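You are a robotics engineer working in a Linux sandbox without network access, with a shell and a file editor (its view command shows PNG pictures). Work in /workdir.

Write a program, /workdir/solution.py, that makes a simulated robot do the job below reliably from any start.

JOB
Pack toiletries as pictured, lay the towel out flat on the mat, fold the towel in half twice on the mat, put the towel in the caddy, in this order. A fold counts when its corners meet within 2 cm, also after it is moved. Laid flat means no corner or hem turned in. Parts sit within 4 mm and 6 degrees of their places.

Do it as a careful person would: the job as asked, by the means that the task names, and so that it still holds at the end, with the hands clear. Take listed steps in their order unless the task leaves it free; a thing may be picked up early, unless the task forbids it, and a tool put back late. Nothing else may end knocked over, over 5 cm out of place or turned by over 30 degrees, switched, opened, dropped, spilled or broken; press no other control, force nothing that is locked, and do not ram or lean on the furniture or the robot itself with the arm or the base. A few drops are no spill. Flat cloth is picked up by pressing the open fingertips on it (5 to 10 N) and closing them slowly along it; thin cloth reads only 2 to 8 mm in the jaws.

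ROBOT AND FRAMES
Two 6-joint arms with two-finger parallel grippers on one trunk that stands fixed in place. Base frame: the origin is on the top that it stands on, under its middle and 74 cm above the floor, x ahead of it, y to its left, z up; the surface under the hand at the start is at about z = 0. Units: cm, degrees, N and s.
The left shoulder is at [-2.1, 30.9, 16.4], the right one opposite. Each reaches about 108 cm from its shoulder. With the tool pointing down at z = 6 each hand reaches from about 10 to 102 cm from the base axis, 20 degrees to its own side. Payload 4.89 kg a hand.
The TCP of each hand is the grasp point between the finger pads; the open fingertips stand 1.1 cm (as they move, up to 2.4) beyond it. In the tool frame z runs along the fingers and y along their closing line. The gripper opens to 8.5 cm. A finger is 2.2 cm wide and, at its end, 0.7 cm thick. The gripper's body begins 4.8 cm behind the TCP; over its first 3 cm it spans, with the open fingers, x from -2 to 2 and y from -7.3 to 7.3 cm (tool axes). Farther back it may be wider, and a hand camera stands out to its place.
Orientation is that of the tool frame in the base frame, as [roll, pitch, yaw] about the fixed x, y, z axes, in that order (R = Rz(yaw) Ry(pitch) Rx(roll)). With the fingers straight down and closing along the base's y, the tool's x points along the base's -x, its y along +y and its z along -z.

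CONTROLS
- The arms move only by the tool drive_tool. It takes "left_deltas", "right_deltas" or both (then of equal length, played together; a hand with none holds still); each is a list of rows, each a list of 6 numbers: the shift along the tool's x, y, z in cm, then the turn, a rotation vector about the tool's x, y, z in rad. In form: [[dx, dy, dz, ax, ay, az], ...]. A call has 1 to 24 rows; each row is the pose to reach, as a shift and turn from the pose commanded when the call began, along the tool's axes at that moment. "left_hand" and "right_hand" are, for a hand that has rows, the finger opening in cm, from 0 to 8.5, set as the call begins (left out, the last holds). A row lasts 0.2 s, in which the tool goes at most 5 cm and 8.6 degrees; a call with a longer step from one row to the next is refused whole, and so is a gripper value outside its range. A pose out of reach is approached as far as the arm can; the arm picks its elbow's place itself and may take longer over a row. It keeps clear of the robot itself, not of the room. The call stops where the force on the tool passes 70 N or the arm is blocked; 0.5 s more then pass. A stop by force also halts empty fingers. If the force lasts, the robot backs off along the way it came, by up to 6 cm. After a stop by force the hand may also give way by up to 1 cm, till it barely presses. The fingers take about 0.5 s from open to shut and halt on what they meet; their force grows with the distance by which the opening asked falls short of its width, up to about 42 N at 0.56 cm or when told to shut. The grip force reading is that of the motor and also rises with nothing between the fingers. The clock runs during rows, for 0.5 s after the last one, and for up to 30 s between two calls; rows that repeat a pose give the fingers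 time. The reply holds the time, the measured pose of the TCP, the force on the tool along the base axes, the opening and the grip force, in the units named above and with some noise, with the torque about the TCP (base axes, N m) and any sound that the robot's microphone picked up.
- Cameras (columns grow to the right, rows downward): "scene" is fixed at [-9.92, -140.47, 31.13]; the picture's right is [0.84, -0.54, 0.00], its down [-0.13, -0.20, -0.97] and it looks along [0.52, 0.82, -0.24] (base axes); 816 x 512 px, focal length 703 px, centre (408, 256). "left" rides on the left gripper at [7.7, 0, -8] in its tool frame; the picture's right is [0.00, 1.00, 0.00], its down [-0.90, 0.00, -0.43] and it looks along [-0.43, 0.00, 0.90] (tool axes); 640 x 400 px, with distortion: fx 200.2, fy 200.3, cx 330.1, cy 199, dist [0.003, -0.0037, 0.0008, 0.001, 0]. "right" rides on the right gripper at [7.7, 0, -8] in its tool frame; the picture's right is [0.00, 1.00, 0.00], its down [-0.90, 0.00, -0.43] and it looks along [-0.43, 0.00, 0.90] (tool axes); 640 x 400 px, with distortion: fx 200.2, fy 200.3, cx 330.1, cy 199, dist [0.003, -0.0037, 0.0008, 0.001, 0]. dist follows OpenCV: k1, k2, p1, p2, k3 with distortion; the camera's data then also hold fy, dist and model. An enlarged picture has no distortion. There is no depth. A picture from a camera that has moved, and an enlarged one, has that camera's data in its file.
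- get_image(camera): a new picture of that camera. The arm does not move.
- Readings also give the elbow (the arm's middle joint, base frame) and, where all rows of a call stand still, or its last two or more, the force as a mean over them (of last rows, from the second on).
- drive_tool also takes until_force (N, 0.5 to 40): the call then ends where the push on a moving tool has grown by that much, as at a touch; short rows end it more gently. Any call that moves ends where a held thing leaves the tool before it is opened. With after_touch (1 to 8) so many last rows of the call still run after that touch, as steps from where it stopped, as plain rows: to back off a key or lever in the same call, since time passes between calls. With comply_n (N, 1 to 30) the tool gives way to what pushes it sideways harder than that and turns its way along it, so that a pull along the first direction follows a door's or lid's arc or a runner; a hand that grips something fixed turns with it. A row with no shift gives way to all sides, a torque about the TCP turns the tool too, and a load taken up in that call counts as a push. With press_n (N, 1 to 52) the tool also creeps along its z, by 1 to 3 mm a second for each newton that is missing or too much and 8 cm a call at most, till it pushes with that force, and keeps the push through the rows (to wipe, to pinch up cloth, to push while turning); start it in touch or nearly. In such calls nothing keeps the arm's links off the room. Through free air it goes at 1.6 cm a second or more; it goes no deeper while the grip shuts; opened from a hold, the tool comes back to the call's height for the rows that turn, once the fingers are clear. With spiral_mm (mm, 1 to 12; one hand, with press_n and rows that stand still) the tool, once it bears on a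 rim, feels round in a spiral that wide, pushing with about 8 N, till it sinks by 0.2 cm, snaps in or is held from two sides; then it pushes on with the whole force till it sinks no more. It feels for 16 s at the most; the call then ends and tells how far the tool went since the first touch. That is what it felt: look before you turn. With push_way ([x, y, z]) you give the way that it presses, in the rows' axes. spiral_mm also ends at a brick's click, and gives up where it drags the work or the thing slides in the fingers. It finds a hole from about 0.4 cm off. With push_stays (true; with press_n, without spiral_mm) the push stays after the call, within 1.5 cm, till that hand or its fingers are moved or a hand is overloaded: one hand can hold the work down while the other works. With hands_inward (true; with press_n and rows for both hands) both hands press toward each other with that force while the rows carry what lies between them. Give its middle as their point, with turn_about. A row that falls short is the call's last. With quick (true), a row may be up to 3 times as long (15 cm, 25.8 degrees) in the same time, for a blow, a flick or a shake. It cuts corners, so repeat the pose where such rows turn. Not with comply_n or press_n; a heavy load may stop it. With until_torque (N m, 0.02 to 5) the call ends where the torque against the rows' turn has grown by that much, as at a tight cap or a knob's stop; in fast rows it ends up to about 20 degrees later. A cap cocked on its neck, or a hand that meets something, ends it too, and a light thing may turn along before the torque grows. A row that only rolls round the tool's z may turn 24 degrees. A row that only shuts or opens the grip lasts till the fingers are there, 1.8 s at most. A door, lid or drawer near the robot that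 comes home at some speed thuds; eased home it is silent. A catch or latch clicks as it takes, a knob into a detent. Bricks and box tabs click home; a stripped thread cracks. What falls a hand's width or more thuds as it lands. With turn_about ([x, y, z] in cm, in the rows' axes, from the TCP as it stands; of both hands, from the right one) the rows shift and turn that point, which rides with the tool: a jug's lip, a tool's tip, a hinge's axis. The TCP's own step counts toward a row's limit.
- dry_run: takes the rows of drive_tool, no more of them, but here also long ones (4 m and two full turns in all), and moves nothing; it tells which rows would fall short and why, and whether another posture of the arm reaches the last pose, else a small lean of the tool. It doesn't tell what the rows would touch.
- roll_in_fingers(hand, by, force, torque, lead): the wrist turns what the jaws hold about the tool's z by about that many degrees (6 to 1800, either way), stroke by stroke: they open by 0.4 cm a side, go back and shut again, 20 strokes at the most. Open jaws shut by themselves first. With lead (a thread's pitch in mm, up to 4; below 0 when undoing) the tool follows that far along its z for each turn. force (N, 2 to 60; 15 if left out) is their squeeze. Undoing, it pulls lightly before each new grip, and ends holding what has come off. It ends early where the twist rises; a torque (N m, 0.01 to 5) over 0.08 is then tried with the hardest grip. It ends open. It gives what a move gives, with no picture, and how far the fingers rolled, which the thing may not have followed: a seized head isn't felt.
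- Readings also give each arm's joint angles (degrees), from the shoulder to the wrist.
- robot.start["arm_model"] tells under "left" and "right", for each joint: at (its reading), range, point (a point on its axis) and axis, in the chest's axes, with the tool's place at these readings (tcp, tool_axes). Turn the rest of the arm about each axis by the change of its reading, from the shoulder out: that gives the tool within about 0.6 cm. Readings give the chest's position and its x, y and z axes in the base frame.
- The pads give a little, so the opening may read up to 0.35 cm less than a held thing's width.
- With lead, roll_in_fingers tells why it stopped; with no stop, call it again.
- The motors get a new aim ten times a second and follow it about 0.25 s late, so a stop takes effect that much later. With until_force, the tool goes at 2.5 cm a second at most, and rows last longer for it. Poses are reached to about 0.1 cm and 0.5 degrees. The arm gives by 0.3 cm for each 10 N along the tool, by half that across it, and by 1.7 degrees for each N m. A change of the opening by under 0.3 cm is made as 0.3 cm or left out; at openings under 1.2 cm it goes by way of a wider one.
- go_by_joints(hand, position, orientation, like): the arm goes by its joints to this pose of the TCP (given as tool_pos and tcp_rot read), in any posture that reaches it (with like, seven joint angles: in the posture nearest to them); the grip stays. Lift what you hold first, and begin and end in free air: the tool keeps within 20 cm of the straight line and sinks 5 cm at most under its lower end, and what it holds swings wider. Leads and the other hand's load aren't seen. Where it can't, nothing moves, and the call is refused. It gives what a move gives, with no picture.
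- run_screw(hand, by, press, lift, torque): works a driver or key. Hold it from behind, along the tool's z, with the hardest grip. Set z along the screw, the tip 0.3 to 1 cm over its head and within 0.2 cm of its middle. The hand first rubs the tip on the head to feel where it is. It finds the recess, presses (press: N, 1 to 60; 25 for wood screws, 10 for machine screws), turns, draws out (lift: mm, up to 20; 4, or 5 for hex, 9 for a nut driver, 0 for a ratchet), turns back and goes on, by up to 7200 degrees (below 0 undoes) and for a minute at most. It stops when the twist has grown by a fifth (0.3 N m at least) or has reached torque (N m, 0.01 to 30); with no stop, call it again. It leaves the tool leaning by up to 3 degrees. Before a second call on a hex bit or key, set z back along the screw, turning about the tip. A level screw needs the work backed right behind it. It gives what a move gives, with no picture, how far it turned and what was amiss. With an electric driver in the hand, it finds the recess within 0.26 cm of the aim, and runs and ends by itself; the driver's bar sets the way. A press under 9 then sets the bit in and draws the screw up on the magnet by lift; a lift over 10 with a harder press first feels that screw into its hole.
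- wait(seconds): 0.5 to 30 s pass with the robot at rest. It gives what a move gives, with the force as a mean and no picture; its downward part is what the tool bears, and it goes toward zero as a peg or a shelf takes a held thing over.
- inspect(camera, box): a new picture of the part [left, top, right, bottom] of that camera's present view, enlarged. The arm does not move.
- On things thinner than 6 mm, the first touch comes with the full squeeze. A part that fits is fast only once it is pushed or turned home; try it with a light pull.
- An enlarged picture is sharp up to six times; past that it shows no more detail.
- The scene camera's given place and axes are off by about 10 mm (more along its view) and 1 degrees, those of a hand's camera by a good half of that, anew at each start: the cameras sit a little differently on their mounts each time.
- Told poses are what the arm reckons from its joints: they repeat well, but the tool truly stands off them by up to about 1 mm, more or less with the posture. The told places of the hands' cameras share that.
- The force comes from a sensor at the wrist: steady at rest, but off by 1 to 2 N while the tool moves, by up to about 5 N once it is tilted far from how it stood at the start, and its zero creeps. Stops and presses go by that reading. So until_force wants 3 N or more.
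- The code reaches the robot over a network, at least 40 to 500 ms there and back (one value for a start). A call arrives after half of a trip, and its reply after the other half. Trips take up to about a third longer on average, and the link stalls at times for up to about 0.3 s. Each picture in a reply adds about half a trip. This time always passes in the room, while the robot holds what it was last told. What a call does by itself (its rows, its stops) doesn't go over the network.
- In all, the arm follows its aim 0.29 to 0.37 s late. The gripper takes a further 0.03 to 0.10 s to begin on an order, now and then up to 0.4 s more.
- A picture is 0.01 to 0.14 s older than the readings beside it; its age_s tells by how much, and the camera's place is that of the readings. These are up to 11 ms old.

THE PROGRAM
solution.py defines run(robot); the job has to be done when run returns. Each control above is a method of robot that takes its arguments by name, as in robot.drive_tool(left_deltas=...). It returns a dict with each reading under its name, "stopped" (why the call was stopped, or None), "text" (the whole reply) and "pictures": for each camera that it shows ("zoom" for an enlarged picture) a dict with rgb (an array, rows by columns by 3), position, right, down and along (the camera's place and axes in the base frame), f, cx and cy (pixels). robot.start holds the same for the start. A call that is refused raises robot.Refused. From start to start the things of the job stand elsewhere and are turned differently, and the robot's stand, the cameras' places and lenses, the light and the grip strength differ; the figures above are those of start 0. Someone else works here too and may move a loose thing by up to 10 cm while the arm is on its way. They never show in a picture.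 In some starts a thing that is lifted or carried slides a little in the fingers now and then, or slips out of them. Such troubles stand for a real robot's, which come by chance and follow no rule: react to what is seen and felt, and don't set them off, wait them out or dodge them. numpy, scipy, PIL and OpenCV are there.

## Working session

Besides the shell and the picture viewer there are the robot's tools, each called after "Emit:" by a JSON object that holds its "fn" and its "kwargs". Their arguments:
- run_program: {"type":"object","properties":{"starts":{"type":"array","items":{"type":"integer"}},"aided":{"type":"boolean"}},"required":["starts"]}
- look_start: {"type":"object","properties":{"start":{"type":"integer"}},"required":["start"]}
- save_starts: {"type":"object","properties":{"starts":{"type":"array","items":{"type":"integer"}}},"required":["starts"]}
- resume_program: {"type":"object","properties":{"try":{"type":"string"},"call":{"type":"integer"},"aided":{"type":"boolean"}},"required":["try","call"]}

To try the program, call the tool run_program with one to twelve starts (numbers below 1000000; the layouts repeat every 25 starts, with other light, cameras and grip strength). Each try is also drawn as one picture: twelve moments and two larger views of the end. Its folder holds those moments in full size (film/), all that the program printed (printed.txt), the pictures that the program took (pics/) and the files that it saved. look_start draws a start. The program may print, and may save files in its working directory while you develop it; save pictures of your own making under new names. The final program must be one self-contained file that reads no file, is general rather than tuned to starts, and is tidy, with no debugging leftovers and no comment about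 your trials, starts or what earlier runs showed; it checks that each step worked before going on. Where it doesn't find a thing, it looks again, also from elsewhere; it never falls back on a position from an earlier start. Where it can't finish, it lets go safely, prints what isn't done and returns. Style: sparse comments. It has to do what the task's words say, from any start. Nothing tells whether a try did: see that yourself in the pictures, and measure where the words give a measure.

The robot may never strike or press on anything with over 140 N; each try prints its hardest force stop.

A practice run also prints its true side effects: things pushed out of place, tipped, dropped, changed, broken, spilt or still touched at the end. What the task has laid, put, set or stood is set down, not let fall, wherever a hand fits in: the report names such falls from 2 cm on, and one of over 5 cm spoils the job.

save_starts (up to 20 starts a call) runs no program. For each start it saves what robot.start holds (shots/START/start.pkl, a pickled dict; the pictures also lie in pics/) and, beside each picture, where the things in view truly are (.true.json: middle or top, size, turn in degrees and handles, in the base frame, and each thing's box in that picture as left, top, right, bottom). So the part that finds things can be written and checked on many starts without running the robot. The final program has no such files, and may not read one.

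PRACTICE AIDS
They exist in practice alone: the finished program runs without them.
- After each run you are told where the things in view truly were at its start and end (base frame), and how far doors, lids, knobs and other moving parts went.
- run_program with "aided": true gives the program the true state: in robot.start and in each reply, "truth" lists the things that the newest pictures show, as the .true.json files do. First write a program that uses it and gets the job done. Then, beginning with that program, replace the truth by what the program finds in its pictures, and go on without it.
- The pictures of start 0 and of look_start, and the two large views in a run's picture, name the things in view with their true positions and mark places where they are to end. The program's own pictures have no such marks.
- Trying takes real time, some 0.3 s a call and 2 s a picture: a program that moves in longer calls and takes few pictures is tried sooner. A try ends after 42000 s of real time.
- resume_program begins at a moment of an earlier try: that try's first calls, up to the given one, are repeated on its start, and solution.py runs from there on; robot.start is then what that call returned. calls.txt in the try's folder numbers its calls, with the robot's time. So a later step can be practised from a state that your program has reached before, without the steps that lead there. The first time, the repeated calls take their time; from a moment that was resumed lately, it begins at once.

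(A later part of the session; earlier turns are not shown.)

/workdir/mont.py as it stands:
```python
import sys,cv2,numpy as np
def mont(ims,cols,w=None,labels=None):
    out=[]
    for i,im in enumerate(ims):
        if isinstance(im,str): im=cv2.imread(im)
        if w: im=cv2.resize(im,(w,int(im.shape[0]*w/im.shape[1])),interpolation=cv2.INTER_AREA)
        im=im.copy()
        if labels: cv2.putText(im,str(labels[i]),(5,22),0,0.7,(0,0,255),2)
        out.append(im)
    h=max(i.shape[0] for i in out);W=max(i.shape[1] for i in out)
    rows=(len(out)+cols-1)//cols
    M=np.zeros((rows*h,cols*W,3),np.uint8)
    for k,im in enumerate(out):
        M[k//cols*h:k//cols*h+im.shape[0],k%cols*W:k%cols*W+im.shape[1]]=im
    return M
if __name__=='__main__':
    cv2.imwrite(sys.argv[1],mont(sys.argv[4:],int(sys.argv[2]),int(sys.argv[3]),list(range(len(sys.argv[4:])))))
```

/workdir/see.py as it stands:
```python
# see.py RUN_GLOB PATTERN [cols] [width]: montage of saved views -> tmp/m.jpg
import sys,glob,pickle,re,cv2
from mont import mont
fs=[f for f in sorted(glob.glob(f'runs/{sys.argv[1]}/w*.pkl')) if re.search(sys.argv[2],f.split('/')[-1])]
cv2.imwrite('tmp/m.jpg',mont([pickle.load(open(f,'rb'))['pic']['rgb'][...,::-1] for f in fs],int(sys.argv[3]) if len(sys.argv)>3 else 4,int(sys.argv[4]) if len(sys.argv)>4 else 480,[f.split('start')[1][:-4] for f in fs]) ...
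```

Emit:
{"fn": "run_program", "kwargs": {"starts": [30,31,32,33,34,35,36,37,44,47,49,54], "aided": true}}

```text
start 30: the program ran to its end; ended at 333 s after 166 calls; force stops 0; side effects: striped towel is still touched; picture: runs/077_start30/film.png
truly, at the start (base frame, cm): caddy middle [36.5, -41.8, 1.6], turned -90.0 degrees; soap dish middle [31.5, -18.5, 1.3], turned -90.0 degrees; pink soap middle [40.0, -18.5, 1.6], turned -85.0 degrees; travel shampoo middle [46.0, -26.6, 5.1], turned 0.0 degrees; soap dish lid middle [48.3, -18.5, 1.5], turned -90.0 degrees; shampoo cap middle [35.0, -26.6, 1.3], turned 90.0 degrees; towel middle [32.9, 29.8, 0.4], its own corners [[20.6, 53.6, 0.5], [17.4, 9.7, 0.5], [44.8, 6.7, 0.4], [47.3, 49.8, 0.4]], 100% lying open; mat top [38.5, 17.0, 0.2], turned -90.0 degrees; caddy leaflet middle [64.7, -31.9, 13.3], turned -90.0 degrees; mosquito trap middle [47.0, 54.5, 6.8], turned -90.0 degrees; white toiletry tray middle [40.0, -21.0, 0.6], turned -90.0 degrees
truly, at the end (base frame, cm): caddy middle [36.6, -41.8, 1.6], turned -90.0 degrees; soap dish middle [49.3, -38.0, 1.3], turned -90.0 degrees; travel shampoo middle [49.3, -47.6, 5.1], turned -90.0 degrees; soap dish lid middle [49.3, -38.0, 2.6], turned -90.0 degrees; shampoo cap middle [49.3, -47.6, 9.5], turned 98.0 degrees; towel middle [35.2, 19.5, 0.9], its own corners [[29.6, 39.7, 0.8], [30.0, -1.6, 0.5], [29.3, -2.2, 1.2], [29.5, 39.4, 1.6]], 48% lying open; mat top [38.5, 17.0, 0.2], turned -90.0 degrees; caddy top [31.9, -41.8, 0.4], turned -90.0 degrees; mosquito trap middle [47.0, 54.5, 6.8], turned -90.0 degrees; yellow lead middle [22.5, 60.3, 0.2]; green lead middle [32.0, 63.8, 0.2]; emergency lantern middle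 [47.3, 66.4, 7.5], turned -90.0 degrees; caddy leaflet middle [64.7, -31.9, 13.3], turned -90.0 degrees; white toiletry tray middle [40.0, -21.0, 0.6], turned -90.0 degrees

start 31: the program ran to its end; ended at 493 s after 212 calls; force stops 0; side effects: none; picture: runs/077_start31/film.png
truly, at the start (base frame, cm): caddy middle [34.5, -92.2, 1.6], turned -89.0 degrees; soap dish middle [30.7, -69.4, 1.3], turned -89.0 degrees; pink soap middle [39.2, -69.3, 1.6], turned -84.0 degrees; travel shampoo middle [45.3, -77.4, 5.1], turned 1.0 degrees; soap dish lid middle [47.5, -69.3, 1.5], turned -89.0 degrees; shampoo cap middle [34.3, -77.5, 1.3], turned 91.0 degrees; towel middle [34.6, -21.3, 0.4], its own corners [[21.6, 2.2, 1.0], [19.6, -41.8, 0.4], [47.1, -44.2, 0.4], [49.1, -0.2, 0.3]], 100% lying open; mat top [38.5, -33.0, 0.2], turned -90.0 degrees; caddy top [29.8, -92.3, 0.4], turned -89.0 degrees; mosquito trap middle [47.0, 4.5, 6.8], turned -90.0 degrees; emergency lantern middle [47.3, 16.4, 7.5], turned -90.0 degrees; white toiletry tray middle [39.2, -71.8, 0.6], turned -89.0 degrees; green lead middle [32.0, 13.8, 0.2]; yellow lead middle [22.5, 10.3, 0.2]; wifi router middle [48.1, 27.8, 7.3], turned -90.0 degrees; caddy leaflet middle [64.6, -82.0, 13.3], turned -90.0 degrees
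truly, at the end (base frame, cm): caddy middle [34.5, -92.3, 1.6], turned -90.0 degrees; soap dish middle [47.3, -88.4, 1.3], turned -90.0 degrees; pink soap middle [47.3, -88.4, 2.0], turned -90.0 degrees; travel shampoo middle [47.3, -98.0, 5.1], turned -90.0 degrees; soap dish lid middle [47.3, -88.4, 2.6], turned -90.0 degrees; shampoo cap middle [47.3, -98.0, 9.5], turned 91.0 degrees; towel middle [30.7, -93.2, 1.7], its own corners [[39.7, -100.1, 2.5], [41.3, -99.1, 0.7], [42.1, -97.7, 1.2], [40.1, -99.4, 1.5]], 28% lying open; mat top [38.5, -33.0, 0.2], turned -90.0 degrees; caddy top [29.8, -92.3, 0.4], turned -90.0 degrees; white toiletry tray middle [39.2, -71.8, 0.6], turned -89.0 degrees; charging chart middle [63.9, 39.0, 18.7], turned -90.0 degrees; battery pack middle [47.1, 61.2, 6.9], turned -90.0 degrees; caddy leaflet middle [64.6, -82.0, 13.3], turned -90.0 degrees; wifi router middle [48.1, 27.8, 7.3], turned -90.0 degrees; green small plug middle [34.2, 28.5, 0.5], turned 0.0 degrees; green wide plug middle [29.8, 28.7, 0.5], turned 0.0 degrees
truly, parts that move: light switch rocker turns from -7 (shut) to 7 (open) degrees: 7 at the start, 7 to 7 on the way, 7 at the end

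start 32: the program ran to its end; ended at 489 s after 233 calls; force stops 1, the hardest at 70 N; side effects: none; picture: runs/077_start32/film.png
truly, at the start (base frame, cm): caddy middle [36.3, -43.5, 1.6], turned -89.0 degrees; soap dish middle [28.3, -19.2, 1.3], turned -95.0 degrees; pink soap middle [36.8, -19.9, 1.6], turned -90.0 degrees; travel shampoo middle [42.1, -28.5, 5.1], turned -5.0 degrees; soap dish lid middle [45.1, -20.6, 1.5], turned -95.0 degrees; shampoo cap middle [31.1, -27.6, 1.3], turned 85.0 degrees; towel middle [36.8, 28.9, 0.4], its own corners [[23.5, 52.1, 1.0], [22.3, 8.1, 0.4], [49.8, 6.4, 0.4], [50.6, 49.8, 0.5]], 100% lying open; mat top [38.5, 17.0, 0.2], turned -90.0 degrees; caddy top [31.6, -43.6, 0.4], turned -89.0 degrees; caddy leaflet middle [64.6, -32.0, 13.3], turned -90.0 degrees; white toiletry tray middle [36.6, -22.4, 0.6], turned -95.0 degrees
truly, at the end (base frame, cm): caddy middle [36.6, -43.5, 1.6], turned -89.0 degrees; soap dish middle [49.3, -39.5, 1.3], turned -89.0 degrees; pink soap middle [49.4, -39.5, 2.0], turned -90.0 degrees; travel shampoo middle [49.5, -49.0, 5.1], turned -89.0 degrees; soap dish lid middle [49.3, -39.5, 2.6], turned -89.0 degrees; shampoo cap middle [49.5, -49.0, 9.5], turned 86.0 degrees; towel middle [33.1, -44.3, 1.7], its own corners [[42.3, -51.2, 2.2], [43.6, -50.1, 0.7], [44.2, -49.3, 2.6], [42.9, -50.5, 1.5]], 27% lying open; mat top [38.5, 17.0, 0.2], turned -90.0 degrees; caddy top [31.9, -43.6, 0.4], turned -89.0 degrees; white toiletry tray middle [36.6, -22.4, 0.6], turned -95.0 degrees; emergency lantern middle [47.3, 66.4, 7.5], turned -90.0 degrees; wifi router middle [48.1, 77.8, 7.3], turned -90.0 degrees; mosquito trap middle [47.0, 54.5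, 6.8], turned -90.0 degrees; green lead middle [32.0, 63.8, 0.2]; caddy leaflet middle [64.6, -32.0, 13.3], turned -90.0 degrees; charging chart middle [63.8, 89.0, 18.7], turned -90.0 degrees

start 33: the program ran to its end; ended at 461 s after 229 calls; force stops 0; side effects: none; picture: runs/077_start33/film.png
truly, at the start (base frame, cm): caddy middle [31.1, -61.9, 1.6], turned -94.0 degrees; soap dish middle [31.5, -38.5, 1.3], turned -90.0 degrees; pink soap middle [40.0, -38.5, 1.6], turned -85.0 degrees; travel shampoo middle [46.0, -46.6, 5.1], turned 0.0 degrees; soap dish lid middle [48.3, -38.5, 1.5], turned -90.0 degrees; shampoo cap middle [35.0, -46.6, 1.3], turned 90.0 degrees; towel middle [37.8, 10.8, 0.5], its own corners [[23.0, 33.2, 1.0], [25.0, -10.7, 0.4], [52.3, -10.6, 0.4], [48.9, 29.9, 1.5]], 99% lying open; mat top [38.5, -3.0, 0.2], turned -90.0 degrees; caddy top [26.4, -61.5, 0.4], turned -94.0 degrees; white toiletry tray middle [40.0, -41.0, 0.6], turned -90.0 degrees; caddy leaflet middle [64.6, -52.0, 13.3], turned -90.0 degrees
truly, at the end (base frame, cm): caddy middle [30.4, -61.7, 1.6], turned -94.0 degrees; soap dish middle [43.4, -58.9, 1.3], turned -94.0 degrees; pink soap middle [43.2, -58.9, 2.0], turned -94.0 degrees; travel shampoo middle [42.6, -68.4, 5.1], turned -94.0 degrees; soap dish lid middle [43.4, -58.9, 2.6], turned -94.0 degrees; shampoo cap middle [42.6, -68.4, 9.5], turned 86.0 degrees; towel middle [27.1, -62.1, 2.0], its own corners [[34.6, -69.0, 3.4], [36.9, -67.6, 0.7], [37.5, -68.3, 1.2], [36.8, -68.0, 2.6]], 26% lying open; mat top [38.5, -3.0, 0.2], turned -90.0 degrees; caddy top [25.7, -61.4, 0.4], turned -94.0 degrees; emergency lantern middle [47.3, 46.4, 7.5], turned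 -90.0 degrees; white toiletry tray middle [40.0, -41.0, 0.6], turned -90.0 degrees; wifi router middle [48.1, 57.8, 7.3], turned -90.0 degrees; mosquito trap middle [47.0, 34.5, 6.8], turned -90.0 degrees; green lead middle [32.0, 43.8, 0.2]; caddy leaflet middle [64.6, -52.0, 13.3], turned -90.0 degrees; charging chart middle [63.8, 69.0, 18.7], turned -90.0 degrees

start 34: the program ran to its end; ended at 597 s after 276 calls; force stops 0; side effects: none; picture: runs/077_start34/film.png
truly, at the start (base frame, cm): caddy middle [33.3, -92.8, 1.6], turned -93.0 degrees; soap dish middle [28.5, -68.5, 1.3], turned -91.0 degrees; pink soap middle [37.0, -68.7, 1.6], turned -86.0 degrees; travel shampoo middle [42.8, -77.0, 5.1], turned -1.0 degrees; soap dish lid middle [45.3, -68.9, 1.5], turned -91.0 degrees; shampoo cap middle [31.8, -76.7, 1.3], turned 89.0 degrees; towel middle [42.1, -21.4, 0.4], its own corners [[27.9, 1.2, 0.3], [28.6, -43.0, 0.4], [56.2, -43.2, 0.4], [54.9, 0.8, 0.8]], 100% lying open; mat top [38.5, -33.0, 0.2], turned -90.0 degrees; caddy top [28.6, -92.5, 0.4], turned -93.0 degrees; mosquito trap middle [46.7, 4.6, 6.8], turned -93.0 degrees; emergency lantern middle [47.3, 16.4, 7.5], turned -90.0 degrees; white toiletry tray middle [36.9, -71.2, 0.6], turned -91.0 degrees; green lead middle [32.0, 13.8, 0.2]; yellow lead middle [22.5, 10.3, 0.2]; wifi router middle [48.1, 27.8, 7.3], turned -90.0 degrees
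truly, at the end (base frame, cm): caddy middle [33.4, -92.9, 1.6], turned -93.0 degrees; soap dish middle [46.2, -89.8, 1.3], turned -93.0 degrees; pink soap middle [46.1, -89.7, 2.0], turned -94.0 degrees; travel shampoo middle [45.7, -99.4, 5.1], turned -94.0 degrees; soap dish lid middle [46.2, -89.8, 2.6], turned -93.0 degrees; shampoo cap middle [45.7, -99.4, 9.5], turned 64.0 degrees; towel middle [29.2, -93.1, 2.0], its own corners [[37.2, -100.6, 3.0], [38.8, -97.6, 0.7], [38.8, -99.4, 1.2], [37.7, -100.0, 1.6]], 25% lying open; mat top [38.5, -33.0, 0.2], turned -90.0 degrees; caddy top [28.7, -92.6, 0.4], turned -93.0 degrees; white toiletry tray middle [36.9, -71.2, 0.6], turned -91.0 degrees; charging chart middle [63.9, 39.0, 18.7], turned -90.0 degrees; wifi router middle [48.1, 27.8, 7.3], turned -90.0 degrees; caddy leaflet middle [64.3, -81.9, 13.3], turned -90.0 degrees; green small plug middle [34.2, 28.5, 0.5], turned 0.0 degrees; green wide plug middle [29.8, 28.6, 0.5], turned 0.0 degrees; yellow small plug middle [24.7, 24.2, 0.6], turned 0.0 degrees

start 35: the program ran to its end; ended at 469 s after 212 calls; force stops 0; side effects: none; picture: runs/077_start35/film.png
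truly, at the start (base frame, cm): caddy middle [33.9, -93.4, 1.6], turned -89.0 degrees; soap dish middle [32.1, -69.2, 1.3], turned -90.0 degrees; pink soap middle [40.6, -69.3, 1.6], turned -85.0 degrees; travel shampoo middle [46.6, -77.4, 5.1], turned 0.0 degrees; soap dish lid middle [48.9, -69.3, 1.5], turned -90.0 degrees; shampoo cap middle [35.6, -77.4, 1.3], turned 90.0 degrees; towel middle [31.8, -20.9, 0.4], its own corners [[19.0, 2.7, 0.6], [16.7, -41.3, 0.4], [44.2, -43.8, 0.4], [46.3, -0.2, 0.3]], 100% lying open; mat top [38.5, -33.0, 0.2], turned -90.0 degrees; caddy top [29.2, -93.5, 0.4], turned -89.0 degrees; mosquito trap middle [47.0, 4.5, 6.8], turned -90.0 degrees; emergency lantern middle [47.3, 16.4, 7.5], turned -90.0 degrees; green lead middle [32.0, 13.8, 0.2]; white toiletry tray middle [40.6, -71.8, 0.6], turned -90.0 degrees; wifi router middle [48.1, 27.8, 7.3], turned -90.0 degrees; yellow lead middle [22.5, 10.3, 0.2]
truly, at the end (base frame, cm): caddy middle [34.0, -93.6, 1.6], turned -90.0 degrees; soap dish middle [46.8, -89.6, 1.3], turned -90.0 degrees; travel shampoo middle [46.8, -99.2, 5.1], turned -90.0 degrees; soap dish lid middle [46.8, -89.6, 2.6], turned -90.0 degrees; shampoo cap middle [46.8, -99.2, 9.5], turned 90.0 degrees; towel middle [29.8, -94.3, 2.0], its own corners [[38.4, -101.5, 2.2], [39.5, -98.7, 0.7], [40.6, -99.4, 1.3], [39.5, -100.7, 1.6]], 25% lying open; mat top [38.5, -33.0, 0.2], turned -90.0 degrees; caddy top [29.3, -93.6, 0.4], turned -90.0 degrees; white toiletry tray middle [40.6, -71.8, 0.6], turned -90.0 degrees; charging chart middle [63.9, 39.0, 18.7], turned -90.0 degrees; battery pack middle [47.1, 61.2, 6.9], turned -90.0 degrees; wifi router middle [48.1, 27.8, 7.3], turned -90.0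 degrees; caddy leaflet middle [64.6, -82.0, 13.3], turned -90.0 degrees; green small plug middle [34.2, 28.5, 0.5], turned 0.0 degrees; green wide plug middle [29.8, 28.7, 0.5], turned 0.0 degrees; yellow small plug middle [24.7, 24.2, 0.6], turned 0.0 degrees

start 36: the program ran to its end; ended at 521 s after 211 calls; force stops 0; side effects: none; picture: runs/077_start36/film.png
truly, at the start (base frame, cm): caddy middle [36.2, -42.0, 1.6], turned -91.0 degrees; soap dish middle [31.5, -18.5, 1.3], turned -90.0 degrees; pink soap middle [40.0, -18.5, 1.6], turned -85.0 degrees; travel shampoo middle [46.0, -26.6, 5.1], turned 0.0 degrees; soap dish lid middle [48.3, -18.5, 1.5], turned -90.0 degrees; shampoo cap middle [35.0, -26.6, 1.3], turned 90.0 degrees; towel middle [39.2, 30.2, 0.4], its own corners [[28.8, 53.8, 0.6], [22.9, 10.6, 0.4], [50.3, 6.9, 0.4], [54.8, 50.3, 0.9]], 100% lying open; mat top [38.5, 17.0, 0.2], turned -90.0 degrees; caddy top [31.5, -41.9, 0.4], turned -91.0 degrees; caddy leaflet middle [64.6, -32.0, 13.3], turned -90.0 degrees; white toiletry tray middle [40.0, -21.0, 0.6], turned -90.0 degrees; mosquito trap middle [47.1, 55.1, 6.9], turned -90.0 degrees
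truly, at the end (base frame, cm): caddy middle [36.2, -42.0, 1.6], turned -91.0 degrees; soap dish middle [49.0, -38.4, 1.3], turned -91.0 degrees; pink soap middle [48.9, -38.4, 2.0], turned -91.0 degrees; travel shampoo middle [48.8, -48.0, 5.1], turned -91.0 degrees; soap dish lid middle [49.0, -38.4, 2.6], turned -91.0 degrees; shampoo cap middle [48.8, -48.0, 9.5], turned 89.0 degrees; towel middle [32.6, -42.7, 2.0], its own corners [[42.5, -48.1, 2.7], [41.9, -45.6, 0.9], [42.2, -47.6, 1.6], [42.9, -47.4, 2.0]], 25% lying open; mat top [38.5, 17.0, 0.2], turned -90.0 degrees; caddy top [31.5, -41.9, 0.4], turned -91.0 degrees; white toiletry tray middle [40.0, -21.0, 0.6], turned -90.0 degrees; emergency lantern middle [47.3, 66.4, 7.5], turned -90.0 degrees; mosquito trap middle [47.1, 54.8, 6.8], turned -90.0 degrees; wifi router middle [48.1, 77.8, 7.3], turned -90.0 degrees; green lead middle [32.0, 63.8, 0.2]; caddy leaflet middle [64.6, -32.0, 13.3], turned -90.0 degrees; yellow lead middle [22.5, 60.3, 0.2]

start 37: the program ran to its end; ended at 486 s after 213 calls; force stops 0; side effects: none; picture: runs/077_start37/film.png
truly, at the start (base frame, cm): caddy middle [36.4, -41.8, 1.6], turned -87.0 degrees; soap dish middle [30.2, -18.6, 1.3], turned -90.0 degrees; pink soap middle [38.7, -18.6, 1.6], turned -85.0 degrees; travel shampoo middle [44.7, -26.7, 5.1], turned 0.0 degrees; soap dish lid middle [47.0, -18.6, 1.5], turned -90.0 degrees; shampoo cap middle [33.7, -26.7, 1.3], turned 90.0 degrees; towel middle [33.6, 30.9, 0.4], its own corners [[20.7, 54.5, 0.3], [18.6, 10.4, 0.4], [46.0, 8.0, 0.4], [47.7, 51.7, 0.2]], 100% lying open; mat top [38.5, 17.0, 0.2], turned -90.0 degrees; caddy leaflet middle [64.6, -32.0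, 13.3], turned -90.0 degrees; white toiletry tray middle [38.7, -21.1, 0.6], turned -90.0 degrees
truly, at the end (base frame, cm): caddy middle [36.4, -41.7, 1.6], turned -87.0 degrees; soap dish middle [48.9, -37.3, 1.3], turned -88.0 degrees; pink soap middle [48.8, -37.3, 2.0], turned -88.0 degrees; travel shampoo middle [49.4, -46.8, 5.1], turned -87.0 degrees; soap dish lid middle [48.9, -37.3, 2.6], turned -88.0 degrees; shampoo cap middle [49.4, -46.8, 9.5], turned 93.0 degrees; towel middle [32.6, -42.7, 1.6], its own corners [[42.9, -48.5, 2.4], [43.1, -47.6, 0.7], [44.2, -47.8, 1.9], [43.2, -48.2, 1.9]], 27% lying open; mat top [38.5, 17.0, 0.2], turned -90.0 degrees; caddy top [31.7, -42.0, 0.4], turned -87.0 degrees; white toiletry tray middle [38.7, -21.1, 0.6], turned -90.0 degrees; emergency lantern middle [47.3, 66.4, 7.5], turned -90.0 degrees; mosquito trap middle [46.2, 55.4, 6.8], turned -93.0 degrees; green lead middle [32.0, 63.8, 0.2]; caddy leaflet middle [64.6, -32.0, 13.3], turned -90.0 degrees; charging chart middle [63.8, 89.0, 18.7], turned -90.0 degrees

start 44: the program ran to its end; ended at 337 s after 169 calls; force stops 0; side effects: striped towel is still touched; picture: runs/077_start44/film.png
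truly, at the start (base frame, cm): caddy middle [36.5, -37.1, 1.6], turned -92.0 degrees; soap dish middle [22.2, -14.2, 1.3], turned -87.0 degrees; pink soap middle [30.7, -13.8, 1.6], turned -82.0 degrees; travel shampoo middle [37.1, -21.6, 5.1], turned 3.0 degrees; soap dish lid middle [39.0, -13.4, 1.5], turned -87.0 degrees; shampoo cap middle [26.1, -22.1, 1.3], turned 93.0 degrees; towel middle [37.0, 34.7, 0.5], its own corners [[17.9, 53.5, 0.3], [27.9, 11.3, 0.4], [54.9, 16.2, 0.4], [44.6, 54.8, 2.0]], 100% lying open; mat top [38.5, 22.0, 0.2], turned -90.0 degrees; caddy top [31.8, -36.9, 0.4], turned -92.0 degrees; caddy leaflet middle [64.6, -27.0, 13.3], turned -90.0 degrees; white toiletry tray middle [30.8, -16.3, 0.6], turned -87.0 degrees
truly, at the end (base frame, cm): caddy middle [36.6, -37.1, 1.6], turned -92.0 degrees; soap dish middle [49.5, -33.9, 1.3], turned -92.0 degrees; pink soap middle [49.6, -33.9, 2.0], turned -93.0 degrees; travel shampoo middle [49.0, -43.4, 5.1], turned -93.0 degrees; soap dish lid middle [49.5, -33.9, 2.6], turned -92.0 degrees; shampoo cap middle [49.0, -43.4, 9.5], turned 91.0 degrees; towel middle [35.0, 24.4, 0.9], its own corners [[27.5, 43.7, 0.5], [30.2, 3.0, 0.5], [30.2, 2.5, 1.4], [29.3, 45.0, 1.9]], 48% lying open; mat top [38.5, 22.0, 0.2], turned -90.0 degrees; caddy top [31.9, -36.9, 0.4], turned -92.0 degrees; mosquito trap middle [47.0, 59.5, 6.8], turned -90.0 degrees; yellow lead middle [22.5, 65.3, 0.2]; green lead middle [32.0, 68.8, 0.2]; emergency lantern middle [47.3, 71.4, 7.5], turned -90.0 degrees; caddy leaflet middle [64.6, -27.0, 13.3], turned -90.0 degrees; white toiletry tray middle [30.8, -16.3, 0.6], turned -87.0 degrees; green small plug middle [34.2, 83.5, 0.5], turned 0.0 degrees

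start 47: the program ran to its end; ended at 482 s after 208 calls; force stops 0; side effects: none; picture: runs/077_start47/film.png
truly, at the start (base frame, cm): caddy middle [33.6, -51.5, 1.6], turned -89.0 degrees; soap dish middle [27.7, -28.7, 1.3], turned -88.0 degrees; pink soap middle [36.2, -28.4, 1.6], turned -83.0 degrees; travel shampoo middle [42.4, -36.4, 5.1], turned 2.0 degrees; soap dish lid middle [44.5, -28.2, 1.5], turned -88.0 degrees; shampoo cap middle [31.4, -36.7, 1.3], turned 92.0 degrees; towel middle [37.8, 19.6, 0.4], its own corners [[24.6, 42.9, 0.8], [23.2, -1.1, 0.4], [50.7, -3.1, 0.4], [50.7, 39.8, 1.3]], 100% lying open; mat top [38.5, 7.0, 0.2], turned -90.0 degrees; caddy top [28.9, -51.6, 0.4], turned -89.0 degrees; caddy leaflet middle [64.6, -42.0, 13.3], turned -90.0 degrees; white toiletry tray middle [36.3, -30.9, 0.6], turned -88.0 degrees
truly, at the end (base frame, cm): caddy middle [33.7, -51.6, 1.6], turned -89.0 degrees; soap dish middle [46.3, -47.5, 1.3], turned -89.0 degrees; pink soap middle [46.3, -47.6, 2.0], turned -89.0 degrees; travel shampoo middle [46.4, -57.1, 5.1], turned -89.0 degrees; soap dish lid middle [46.3, -47.5, 2.6], turned -89.0 degrees; shampoo cap middle [46.4, -57.1, 9.5], turned 93.0 degrees; towel middle [29.9, -52.0, 2.3], its own corners [[38.2, -58.6, 2.8], [37.3, -57.7, 0.8], [38.2, -57.8, 1.0], [38.9, -57.8, 1.2]], 22% lying open; mat top [38.5, 7.0, 0.2], turned -90.0 degrees; caddy top [29.0, -51.7, 0.4], turned -89.0 degrees; white toiletry tray middle [36.3, -30.9, 0.6], turned -88.0 degrees; emergency lantern middle [47.3, 56.4, 7.5], turned -90.0 degrees; mosquito trap middle [46.9, 44.6, 6.8], turned -91.0 degrees; wifi router middle [48.1, 67.8, 7.3], turned -90.0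 degrees; green lead middle [32.0, 53.8, 0.2]; green small plug middle [34.2, 68.5, 0.5], turned 0.0 degrees; green wide plug middle [29.8, 68.6, 0.5], turned 0.0 degrees

start 49: the program ran to its end; ended at 500 s after 224 calls; force stops 0; side effects: none; picture: runs/077_start49/film.png
truly, at the start (base frame, cm): caddy middle [34.4, -61.9, 1.6], turned -93.0 degrees; soap dish middle [29.7, -38.5, 1.3], turned -90.0 degrees; pink soap middle [38.2, -38.5, 1.6], turned -85.0 degrees; travel shampoo middle [44.3, -46.5, 5.1], turned 0.0 degrees; soap dish lid middle [46.5, -38.4, 1.5], turned -90.0 degrees; shampoo cap middle [33.3, -46.6, 1.3], turned 90.0 degrees; towel middle [37.8, 11.1, 0.5], its own corners [[23.9, 33.9, 0.9], [24.3, -10.3, 0.4], [51.9, -10.5, 0.4], [49.6, 30.0, 0.4]], 100% lying open; mat top [38.5, -3.0, 0.2], turned -90.0 degrees; caddy top [29.7, -61.7, 0.4], turned -93.0 degrees; white toiletry tray middle [38.2, -41.0, 0.6], turned -90.0 degrees
truly, at the end (base frame, cm): caddy middle [34.4, -62.0, 1.6], turned -93.0 degrees; soap dish middle [47.4, -58.9, 1.3], turned -93.0 degrees; pink soap middle [47.4, -59.0, 2.0], turned -93.0 degrees; travel shampoo middle [46.7, -68.5, 5.1], turned -94.0 degrees; soap dish lid middle [47.4, -58.9, 2.6], turned -93.0 degrees; shampoo cap middle [46.7, -68.5, 9.5], turned 87.0 degrees; towel middle [30.0, -62.4, 1.7], its own corners [[39.6, -69.6, 2.3], [39.8, -67.7, 0.7], [41.3, -67.8, 1.2], [40.5, -68.3, 1.7]], 27% lying open; mat top [38.5, -3.0, 0.2], turned -90.0 degrees; caddy top [29.7, -61.7, 0.4], turned -93.0 degrees; white toiletry tray middle [38.3, -41.0, 0.6], turned -90.0 degrees; emergency lantern middle [47.3, 46.4, 7.5], turned -90.0 degrees;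 mosquito trap middle [46.8, 34.4, 6.8], turned -88.0 degrees; green lead middle [32.0, 43.8, 0.2]; caddy leaflet middle [64.6, -52.0, 13.3], turned -90.0 degrees; yellow lead middle [22.5, 40.3, 0.2]; charging chart middle [63.8, 69.0, 18.7], turned -90.0 degrees

start 54: the program ran to its end; ended at 450 s after 217 calls; force stops 0; side effects: none; picture: runs/077_start54/film.png
truly, at the start (base frame, cm): caddy middle [35.3, -51.2, 1.6], turned -92.0 degrees; soap dish middle [31.5, -28.5, 1.3], turned -90.0 degrees; pink soap middle [40.0, -28.5, 1.6], turned -85.0 degrees; travel shampoo middle [46.0, -36.6, 5.1], turned 0.0 degrees; soap dish lid middle [48.3, -28.5, 1.5], turned -90.0 degrees; shampoo cap middle [35.0, -36.6, 1.3], turned 90.0 degrees; towel middle [33.2, 20.2, 0.4], its own corners [[20.4, 43.8, 0.5], [18.2, -0.3, 0.4], [45.7, -2.5, 0.4], [47.0, 40.6, 0.1]], 100% lying open; mat top [38.5, 7.0, 0.2], turned -90.0 degrees; caddy top [30.6, -51.0, 0.4], turned -92.0 degrees; caddy leaflet middle [64.6, -42.0, 13.3], turned -90.0 degrees; white toiletry tray middle [40.0, -31.0, 0.6], turned -90.0 degrees
truly, at the end (base frame, cm): caddy middle [35.4, -51.2, 1.6], turned -92.0 degrees; soap dish middle [48.4, -47.9, 1.3], turned -92.0 degrees; pink soap middle [48.3, -47.9, 2.0], turned -93.0 degrees; travel shampoo middle [47.9, -57.5, 5.1], turned -92.0 degrees; soap dish lid middle [48.4, -47.9, 2.6], turned -92.0 degrees; shampoo cap middle [47.9, -57.5, 9.5], turned 88.0 degrees; towel middle [30.9, -52.0, 1.7], its own corners [[40.7, -59.0, 2.4], [39.6, -59.1, 0.7], [40.8, -58.7, 1.1], [40.9, -59.3, 1.8]], 26% lying open; mat top [38.5, 7.0, 0.2], turned -90.0 degrees; caddy top [30.7, -51.1, 0.4], turned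 -92.0 degrees; white toiletry tray middle [40.0, -31.0, 0.6], turned -90.0 degrees; mosquito trap middle [46.8, 44.5, 6.8], turned -91.0 degrees; green lead middle [32.0, 53.8, 0.2]; caddy leaflet middle [64.6, -42.0, 13.3], turned -90.0 degrees; yellow lead middle [22.5, 50.3, 0.2]; charging chart middle [63.8, 79.0, 18.7], turned -90.0 degrees
```

```bash
cd /workdir && python3 s2.py 077 | cut -c1-300
```

```text
30: SB@90:pick f f p0.4 p0.49 @159 once (-0.5 -1.3)(-0.7 -0.6) p0.59 SB@166:pinch # UNFINISHED the towel would not lie as it should
31: f f p0.41 p0.59 @157 once (-0.6 -1.3)(-0.5 -0.7) p0.93 @176 twice (-0.8 0.5)(-0.5 -0.7)(-0.6 -0.7) =1.2 t3.5 s0.81 @211 END (-1.0 1.6)(1.4 -0.8)(-0.3 1.2) =3.4 t3.8 c1(6.8 -6.8)
32: STOP@21 SB@21:carry STOP@31 SB@32:grip f f p0.64 p0.38 @179 once (-0.5 -1.5)(0.0 -0.9) p0.77 @198 twice (-0.1 -0.7)(-0.1 -0.9)(0.1 -1.5) =1.5 t3.2 s0.70 @232 END (-1.1 1.3)(0.8 -0.6)(-0.4 0.7) =2.7 t3.9 c1(7.0 -6.6)
33: STOP@57 SB@57:carry SB@69:pack f f p0.45 p0.45 @175 once (0.0 -1.4)(0.0 -0.6) p0.84 @194 twice (-0.1 2.6)(0.0 -0.7)(1.3 -0.7) =3.6 t4.6 s0.84 @228 END (-1.4 2.3)(-0.7 -0.6)(-0.4 0.1) =3.0 t5.1 c1(6.5 -5.9)
34: SB@109:place SB@133:place f f f f p0.42 p0.42 @223 once (-0.6 -1.4)(-0.2 -0.8) p0.8 @240 twice (-0.2 0.2)(-0.2 -0.8)(-0.1 -0.7) =1.0 t3.3 s0.95 @275 END (-3.0 1.6)(-1.8 -0.0)(-2.4 1.1) =3.4 t5.2 c1(5.4 -4.7)
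35: f STOP@132 STOP@132 f p0.55 p0.6 @159 once (-0.7 -1.3)(-0.3 -0.7) p0.84 @176 twice (-0.6 0.3)(-0.3 -0.7)(-0.6 -0.6) =1.0 t3.4 s0.89 @211 END (-2.8 1.1)(-0.7 -1.1)(-2.0 -0.0) =3.0 t6.2 c1(5.5 -5.1)
36: f f p0.63 p0.63 @157 once (-0.4 -1.6)(0.2 -0.9) p0.85 @176 twice (0.3 -0.3)(0.2 -0.9)(0.7 -1.4) =1.6 t3.2 s0.89 @210 END (-2.5 -0.6)(-2.0 -0.3)(-1.8 -1.0) =2.6 t5.3 c1(5.7 -3.6)
37: f f p0.65 p0.43 @159 once (-0.5 -1.3)(0.1 -0.7) p0.84 @178 twice (0.2 -0.5)(0.1 -0.7)(0.6 -1.5) =1.6 t3.3 s0.89 @212 END (-0.9 0.2)(-0.2 -1.1)(-0.6 -0.1) =1.5 t3.8 c1(6.7 -5.9)
44: f f p0.48 p0.64 @162 once (-0.2 -1.3)(-0.1 -0.5) p0.64 SB@169:pinch # UNFINISHED the towel would not lie as it should
47: f f p0.43 p0.4 @154 once (-0.1 -1.3)(-0.1 -0.7) p0.79 @173 twice (-0.6 -0.2)(-0.2 -0.7)(0.0 -1.4) =1.4 t3.7 s0.89 @207 END (-0.9 -0.9)(-0.1 -0.9)(-0.1 -1.6) =1.6 t5.3 c1(3.6 -6.1)
49: SB@22:pack f f p0.48 p0.44 @170 once (0.0 -1.2)(0.1 -0.8) p0.99 @189 twice (-0.3 -0.2)(0.1 -0.7)(0.7 -1.6) =1.7 t3.6 s0.84 @223 END (-1.9 0.2)(-0.1 -1.5)(-0.6 -0.7) =2.5 t4.0 c1(5.4 -5.7)
54: f f p0.49 p0.41 @161 once (-1.3 -1.8)(0.1 -1.4) p0.72 @182 twice (0.0 -1.6)(0.2 -1.4)(-0.4 -2.0) =2.0 t3.6 s0.87 @216 END (0.1 -1.1)(0.4 -1.2)(-0.2 -1.3) =1.3 t3.8 c1(4.2 -7.9)
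```

```bash
cd /workdir && python3 see.py '077_*' stow 5 400 && cp tmp/m.jpg tmp/m1.jpg && python3 see.py '077_*' jaw 10 200
```

```text
10
20
```

View /workdir/tmp/m1.jpg

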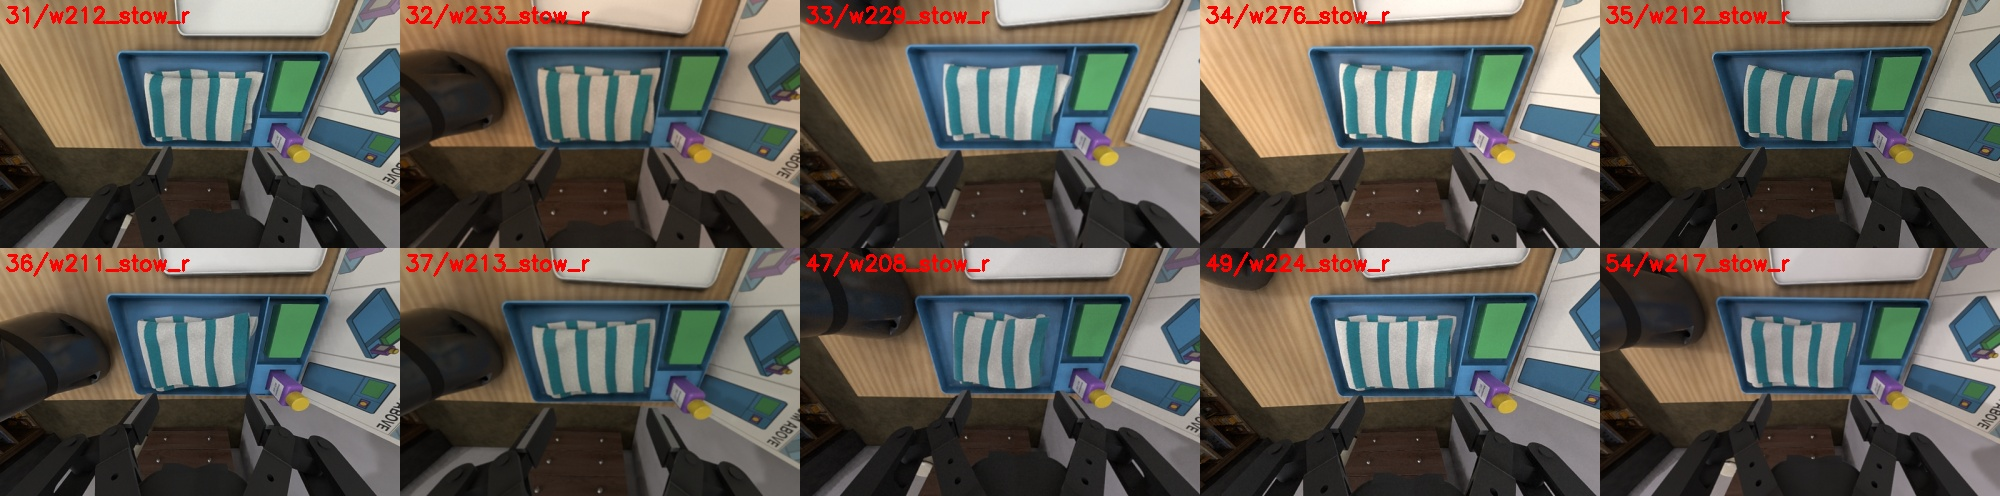

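View /workdir/tmp/m.jpg

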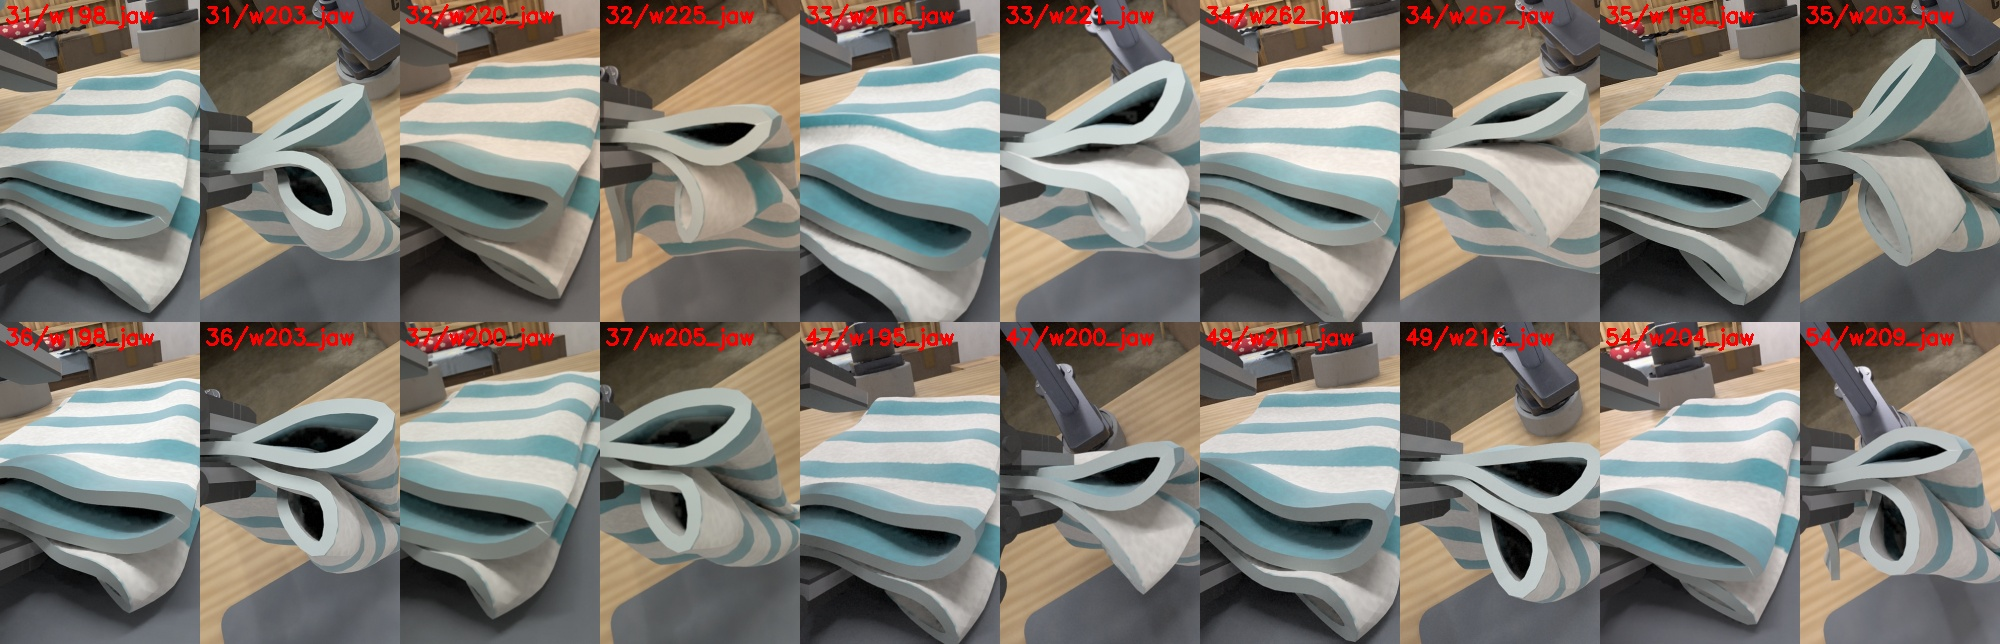

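```bash
cd /workdir
for r in 042 064 065; do for d in runs/${r}_*; do echo == $d; awk '/^def dev_run/{f=1} f' $d/solution.py | tail -22 | cut -c1-220; grep REL $d/log.txt | cut -c1-150 | head -14; break; done; done
```

```text
== runs/042_start6
def dev_run(robot):
    f = resumed(robot); arm, B = roof(f)
    arm.move(B(2.7), step=1.3); REL('down')
    arm.stay(3, press_n=5); SCENE(apply(f.packer.caddy, (-4, 0, 6)), 16)
    arm.stay(3, opening=7.5, press_n=5); REL('opened')
    arm.rise(8); finish(f, arm)
  # REL before c0 0.5 0.0 1.8 | c2 -0.5 -0.5 | c3 1.4 -2.1 max 2.5 c1 [ 28.9 -51.    0.4] top 3.7 0.28
  # REL pinched 1.51 c0 0.6 0.7 1.8 | c2 -0.5 -0.4 | c3 1.4 -2.1 max 2.9 c1 [ 30.4 -50.7   0.4] top 5.0 0.22
  # REL lifted c0 -3.6 -0.5 5.1 | c2 -1.7 -1.1 | c3 -3.4 -2.9 max 4.5 c1 [ 36.7 -49.7   7.3] top 18.4 0.15
  # REL over c0 -4.3 0.8 5.9 | c2 -2.5 -0.5 | c3 -4.7 -2.0 max 5.1 c1 [ 20.2 -92.4   7.1] top 18.7 0.14
  # REL down c0 -9.3 -0.1 0.4 | c2 -5.2 -3.4 | c3 -8.4 -4.2 max 9.4 c1 [ 21.9 -96.6   0.7] top 6.4 0.18
  # REL opened c0 -10.4 -1.3 0.6 | c2 -4.8 -3.1 | c3 -10.1 -4.0 max 10.9 c1 [ 21.6 -96.4   0.7] top 5.5 0.21
  # REL end c0 -10.4 -1.3 0.6 | c2 -4.8 -3.1 | c3 -10.1 -4.0 max 10.9 c1 [ 21.6 -96.4   0.7] top 5.5 0.21
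== runs/064_start120
def dev_run(robot):
    f = resumed(robot); arm, helper = f.rig.right, f.rig.left; f.overview()
    end = f.present(); REL('before', end)
    arm.travel(lower_tip(end @ frame(y=-9), 6, 3, 62, 8.5), 10, opening=8.5)
    for k, (inset, o0, shut, lift) in enumerate(((12, 8, 3.4, 8), (12, 7, 2.8, 8), (12, 8, 2.8, 8), (14, 8, 2.8, 8), (10, 8, 2.8, 8), (12, 8, 2.2, 8))):
        P = lambda h, o=o0: end @ frame(-inset, 0, h) @ tool(0, 0, tip_reach(o))
        if k == 0: helper.travel(P(6.5), 20, opening=8)
        helper.move(P(5), P(3.5), opening=o0); helper.move(P(0.3), step=0.4, until_force=3.5)
        helper.stay(2, opening=shut, press_n=6); low = helper.pose
        helper.rise(lift, step=1)
        WIDE(arm); REL(f'up {inset} {o0} {shut} o{helper.opening} g{helper.reading("grip_force")} z {TW()[:, 2]}', end)
        helper.move(low, step=0.7)
        helper.stay(2, opening=o0, press_n=5); helper.rise(3); REL('back', end)
  # REL before (0.0 0.6)(-0.5 -0.5)(0.2 -0.6) =1.3 c1 [-0.8 -6.6  0.4] top 3.3
  # REL up 12 8 3.4 o3.37 g0.7 z [2.5 0.4 0.7 1.2] (-0.5 0.5)(-0.1 -0.7)(0.6 -0.9) =1.8 c1 [-3.7 -3.2  0.4] top 11.5
  # REL back (-0.5 -0.4)(-0.0 -1.0)(0.6 -1.8) =1.9 c1 [-2.  -6.5  0.4] top 4.6
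  # REL up 12 7 2.8 o2.85 g4.9 z [5.2 2.  2.8 3.7] (-1.5 -0.3)(-0.5 -1.1)(0.1 -1.7) =2.2 c1 [-4.2 -3.6  2. ] top 12.6
  # REL back (-0.9 -1.4)(-0.5 -1.9)(0.1 -3.0) =3.0 c1 [-3.5 -6.5  0.4] top 5.1
  # REL up 12 8 2.8 o2.74 g5.2 z [5.4 2.8 3.8 4.7] (-2.3 -1.1)(-1.9 -2.0)(-1.5 -2.8) =3.2 c1 [-4.9 -3.7  2.8] top 13.3
  # REL back (-2.4 -2.5)(-2.0 -3.0)(-1.6 -4.1) =4.4 c1 [-5.1 -5.1  0.4] top 5.5
  # REL up 14 8 2.8 o2.89 g6.2 z [3.9 1.9 1.7 2.5] (-3.6 -2.2)(-2.7 -2.7)(-2.3 -3.5) =4.2 c1 [-8.1 -2.6  1.9] top 13.9
  # REL back (-6.2 -4.4)(-6.1 -4.5)(-5.5 -5.4) =7.7 c1 [-7.4 -2.3  0.5] top 5.7
  # REL up 10 8 2.8 o2.92 g6.9 z [6.8 4.8 4.  5.9] (-5.7 -3.2)(-4.2 -3.1)(-5.3 -4.1) =6.7 c1 [-6.2  0.2  4.8] top 13.3
  # REL back (-10.6 -3.1)(-9.3 -3.0)(-10.4 -3.8) =11.0 c1 [-5.8  2.2  0.4] top 5.6
  # REL up 12 8 2.2 o2.41 g12.1 z [4.8 4.1 2.9 4.2] (-6.8 -1.3)(-5.2 -1.8)(-6.5 -2.4) =7.0 c1 [-5.9  0.3  4.1] top 14.1
  # REL back (-12.3 -0.9)(-10.3 -1.4)(-11.7 -2.0) =12.3 c1 [-4.6  2.7  0.4] top 5.8
== runs/065_start120
def dev_run(robot):
    f = resumed(robot); arm, helper = f.rig.right, f.rig.left; f.overview()
    my = f.mat[1, 3]; C = frame(42, my - 3, -0.2)
    helper.travel(turned(tool(38, my + 20, 10, -90), (-50, 0, 0)), 24, opening=8.5)
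    for k, (inset, o0, shut) in enumerate(((5, 8, 2.8), (5, 8, 2.8), (7, 8, 2.8))):
        end = endframe(); REL('before', end)
        P = lambda h, x=0: end @ frame(-inset + x, 0, h) @ tool(0, 0, tip_reach(o0))
        arm.travel(P(6), 10, opening=o0); arm.move(P(3.5)); arm.move(P(0.3), step=0.4, until_force=3.5)
        arm.stay(2, opening=shut, press_n=6); low = arm.pose[2, 3]
        arm.rise(0.6); arm.move(P(6, -1), P(19, -7), step=2)
        B = lambda x, z, lean=0: C @ frame(x, 0, z, 0, lean) @ tool(0, 0, 0)
        arm.travel(B(-6, 20), 20)
        S = lambda: k != 1 and SIDE(helper, apply(C, (-4, 6, 8)), 17)
        S(); REL(f'up {inset} {o0} {shut} o{arm.opening} g{arm.reading("grip_force")} z {TW()[:, 2]}', C)
        arm.move(B(-6, 17), B(-1, 12), step=1.2); S()
        arm.move(B(6.5 - inset, 7), step=1.2); arm.move(B(6.5 - inset, low + 0.2), step=0.7); S()
        arm.stay(2, opening=o0, press_n=5); arm.rise(3); REL('back', C); S()
  # REL before (0.1 0.5)(-0.4 -0.5)(0.3 -0.6) =1.1 c1 [-1.1 -6.3  0.4] top 3.4
  # REL up 5 8 2.8 o2.77 g1.7 z [16.2 13.2 14.4 16.2] (-3.1 1.3)(-2.5 -0.5)(-2.6 -0.2) =3.4 c1 [-0.8  0.3 13.4] top 21.0
  # REL back (-2.4 1.4)(-1.9 -0.8)(-1.9 -0.1) =2.8 c1 [ 7.3 -3.3  0.6] top 3.9
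  # REL before (-2.4 1.4)(-1.9 -0.8)(-1.9 -0.1) =2.8 c1 [-1.  -3.8  0.4] top 3.9
  # REL up 5 8 2.8 o2.89 g3.6 z [15.6 15.1 15.3 15.7] (-1.9 1.0)(-0.9 -1.1)(-1.4 -0.4) =2.3 c1 [-2.1 -0.3 15.3] top 21.1
  # REL back (-2.1 1.8)(-1.2 -0.7)(-1.6 0.2) =2.8 c1 [ 6.9 -3.9  0.6] top 5.2
  # REL before (-2.2 1.7)(-1.2 -0.8)(-1.6 0.1) =2.8 c1 [-0.9 -3.   0.4] top 5.2
  # REL up 7 8 2.8 o2.77 g4.0 z [17.4 15.5 16.6 17.5] (-2.3 1.6)(-1.3 -1.0)(-1.9 0.0) =2.8 c1 [ 0.1 -0.6 15.7] top 22.1
  # REL back (-1.3 1.6)(-0.9 -0.7)(-1.1 0.4) =2.3 c1 [ 5.9 -4.4  0.6] top 5.6
```

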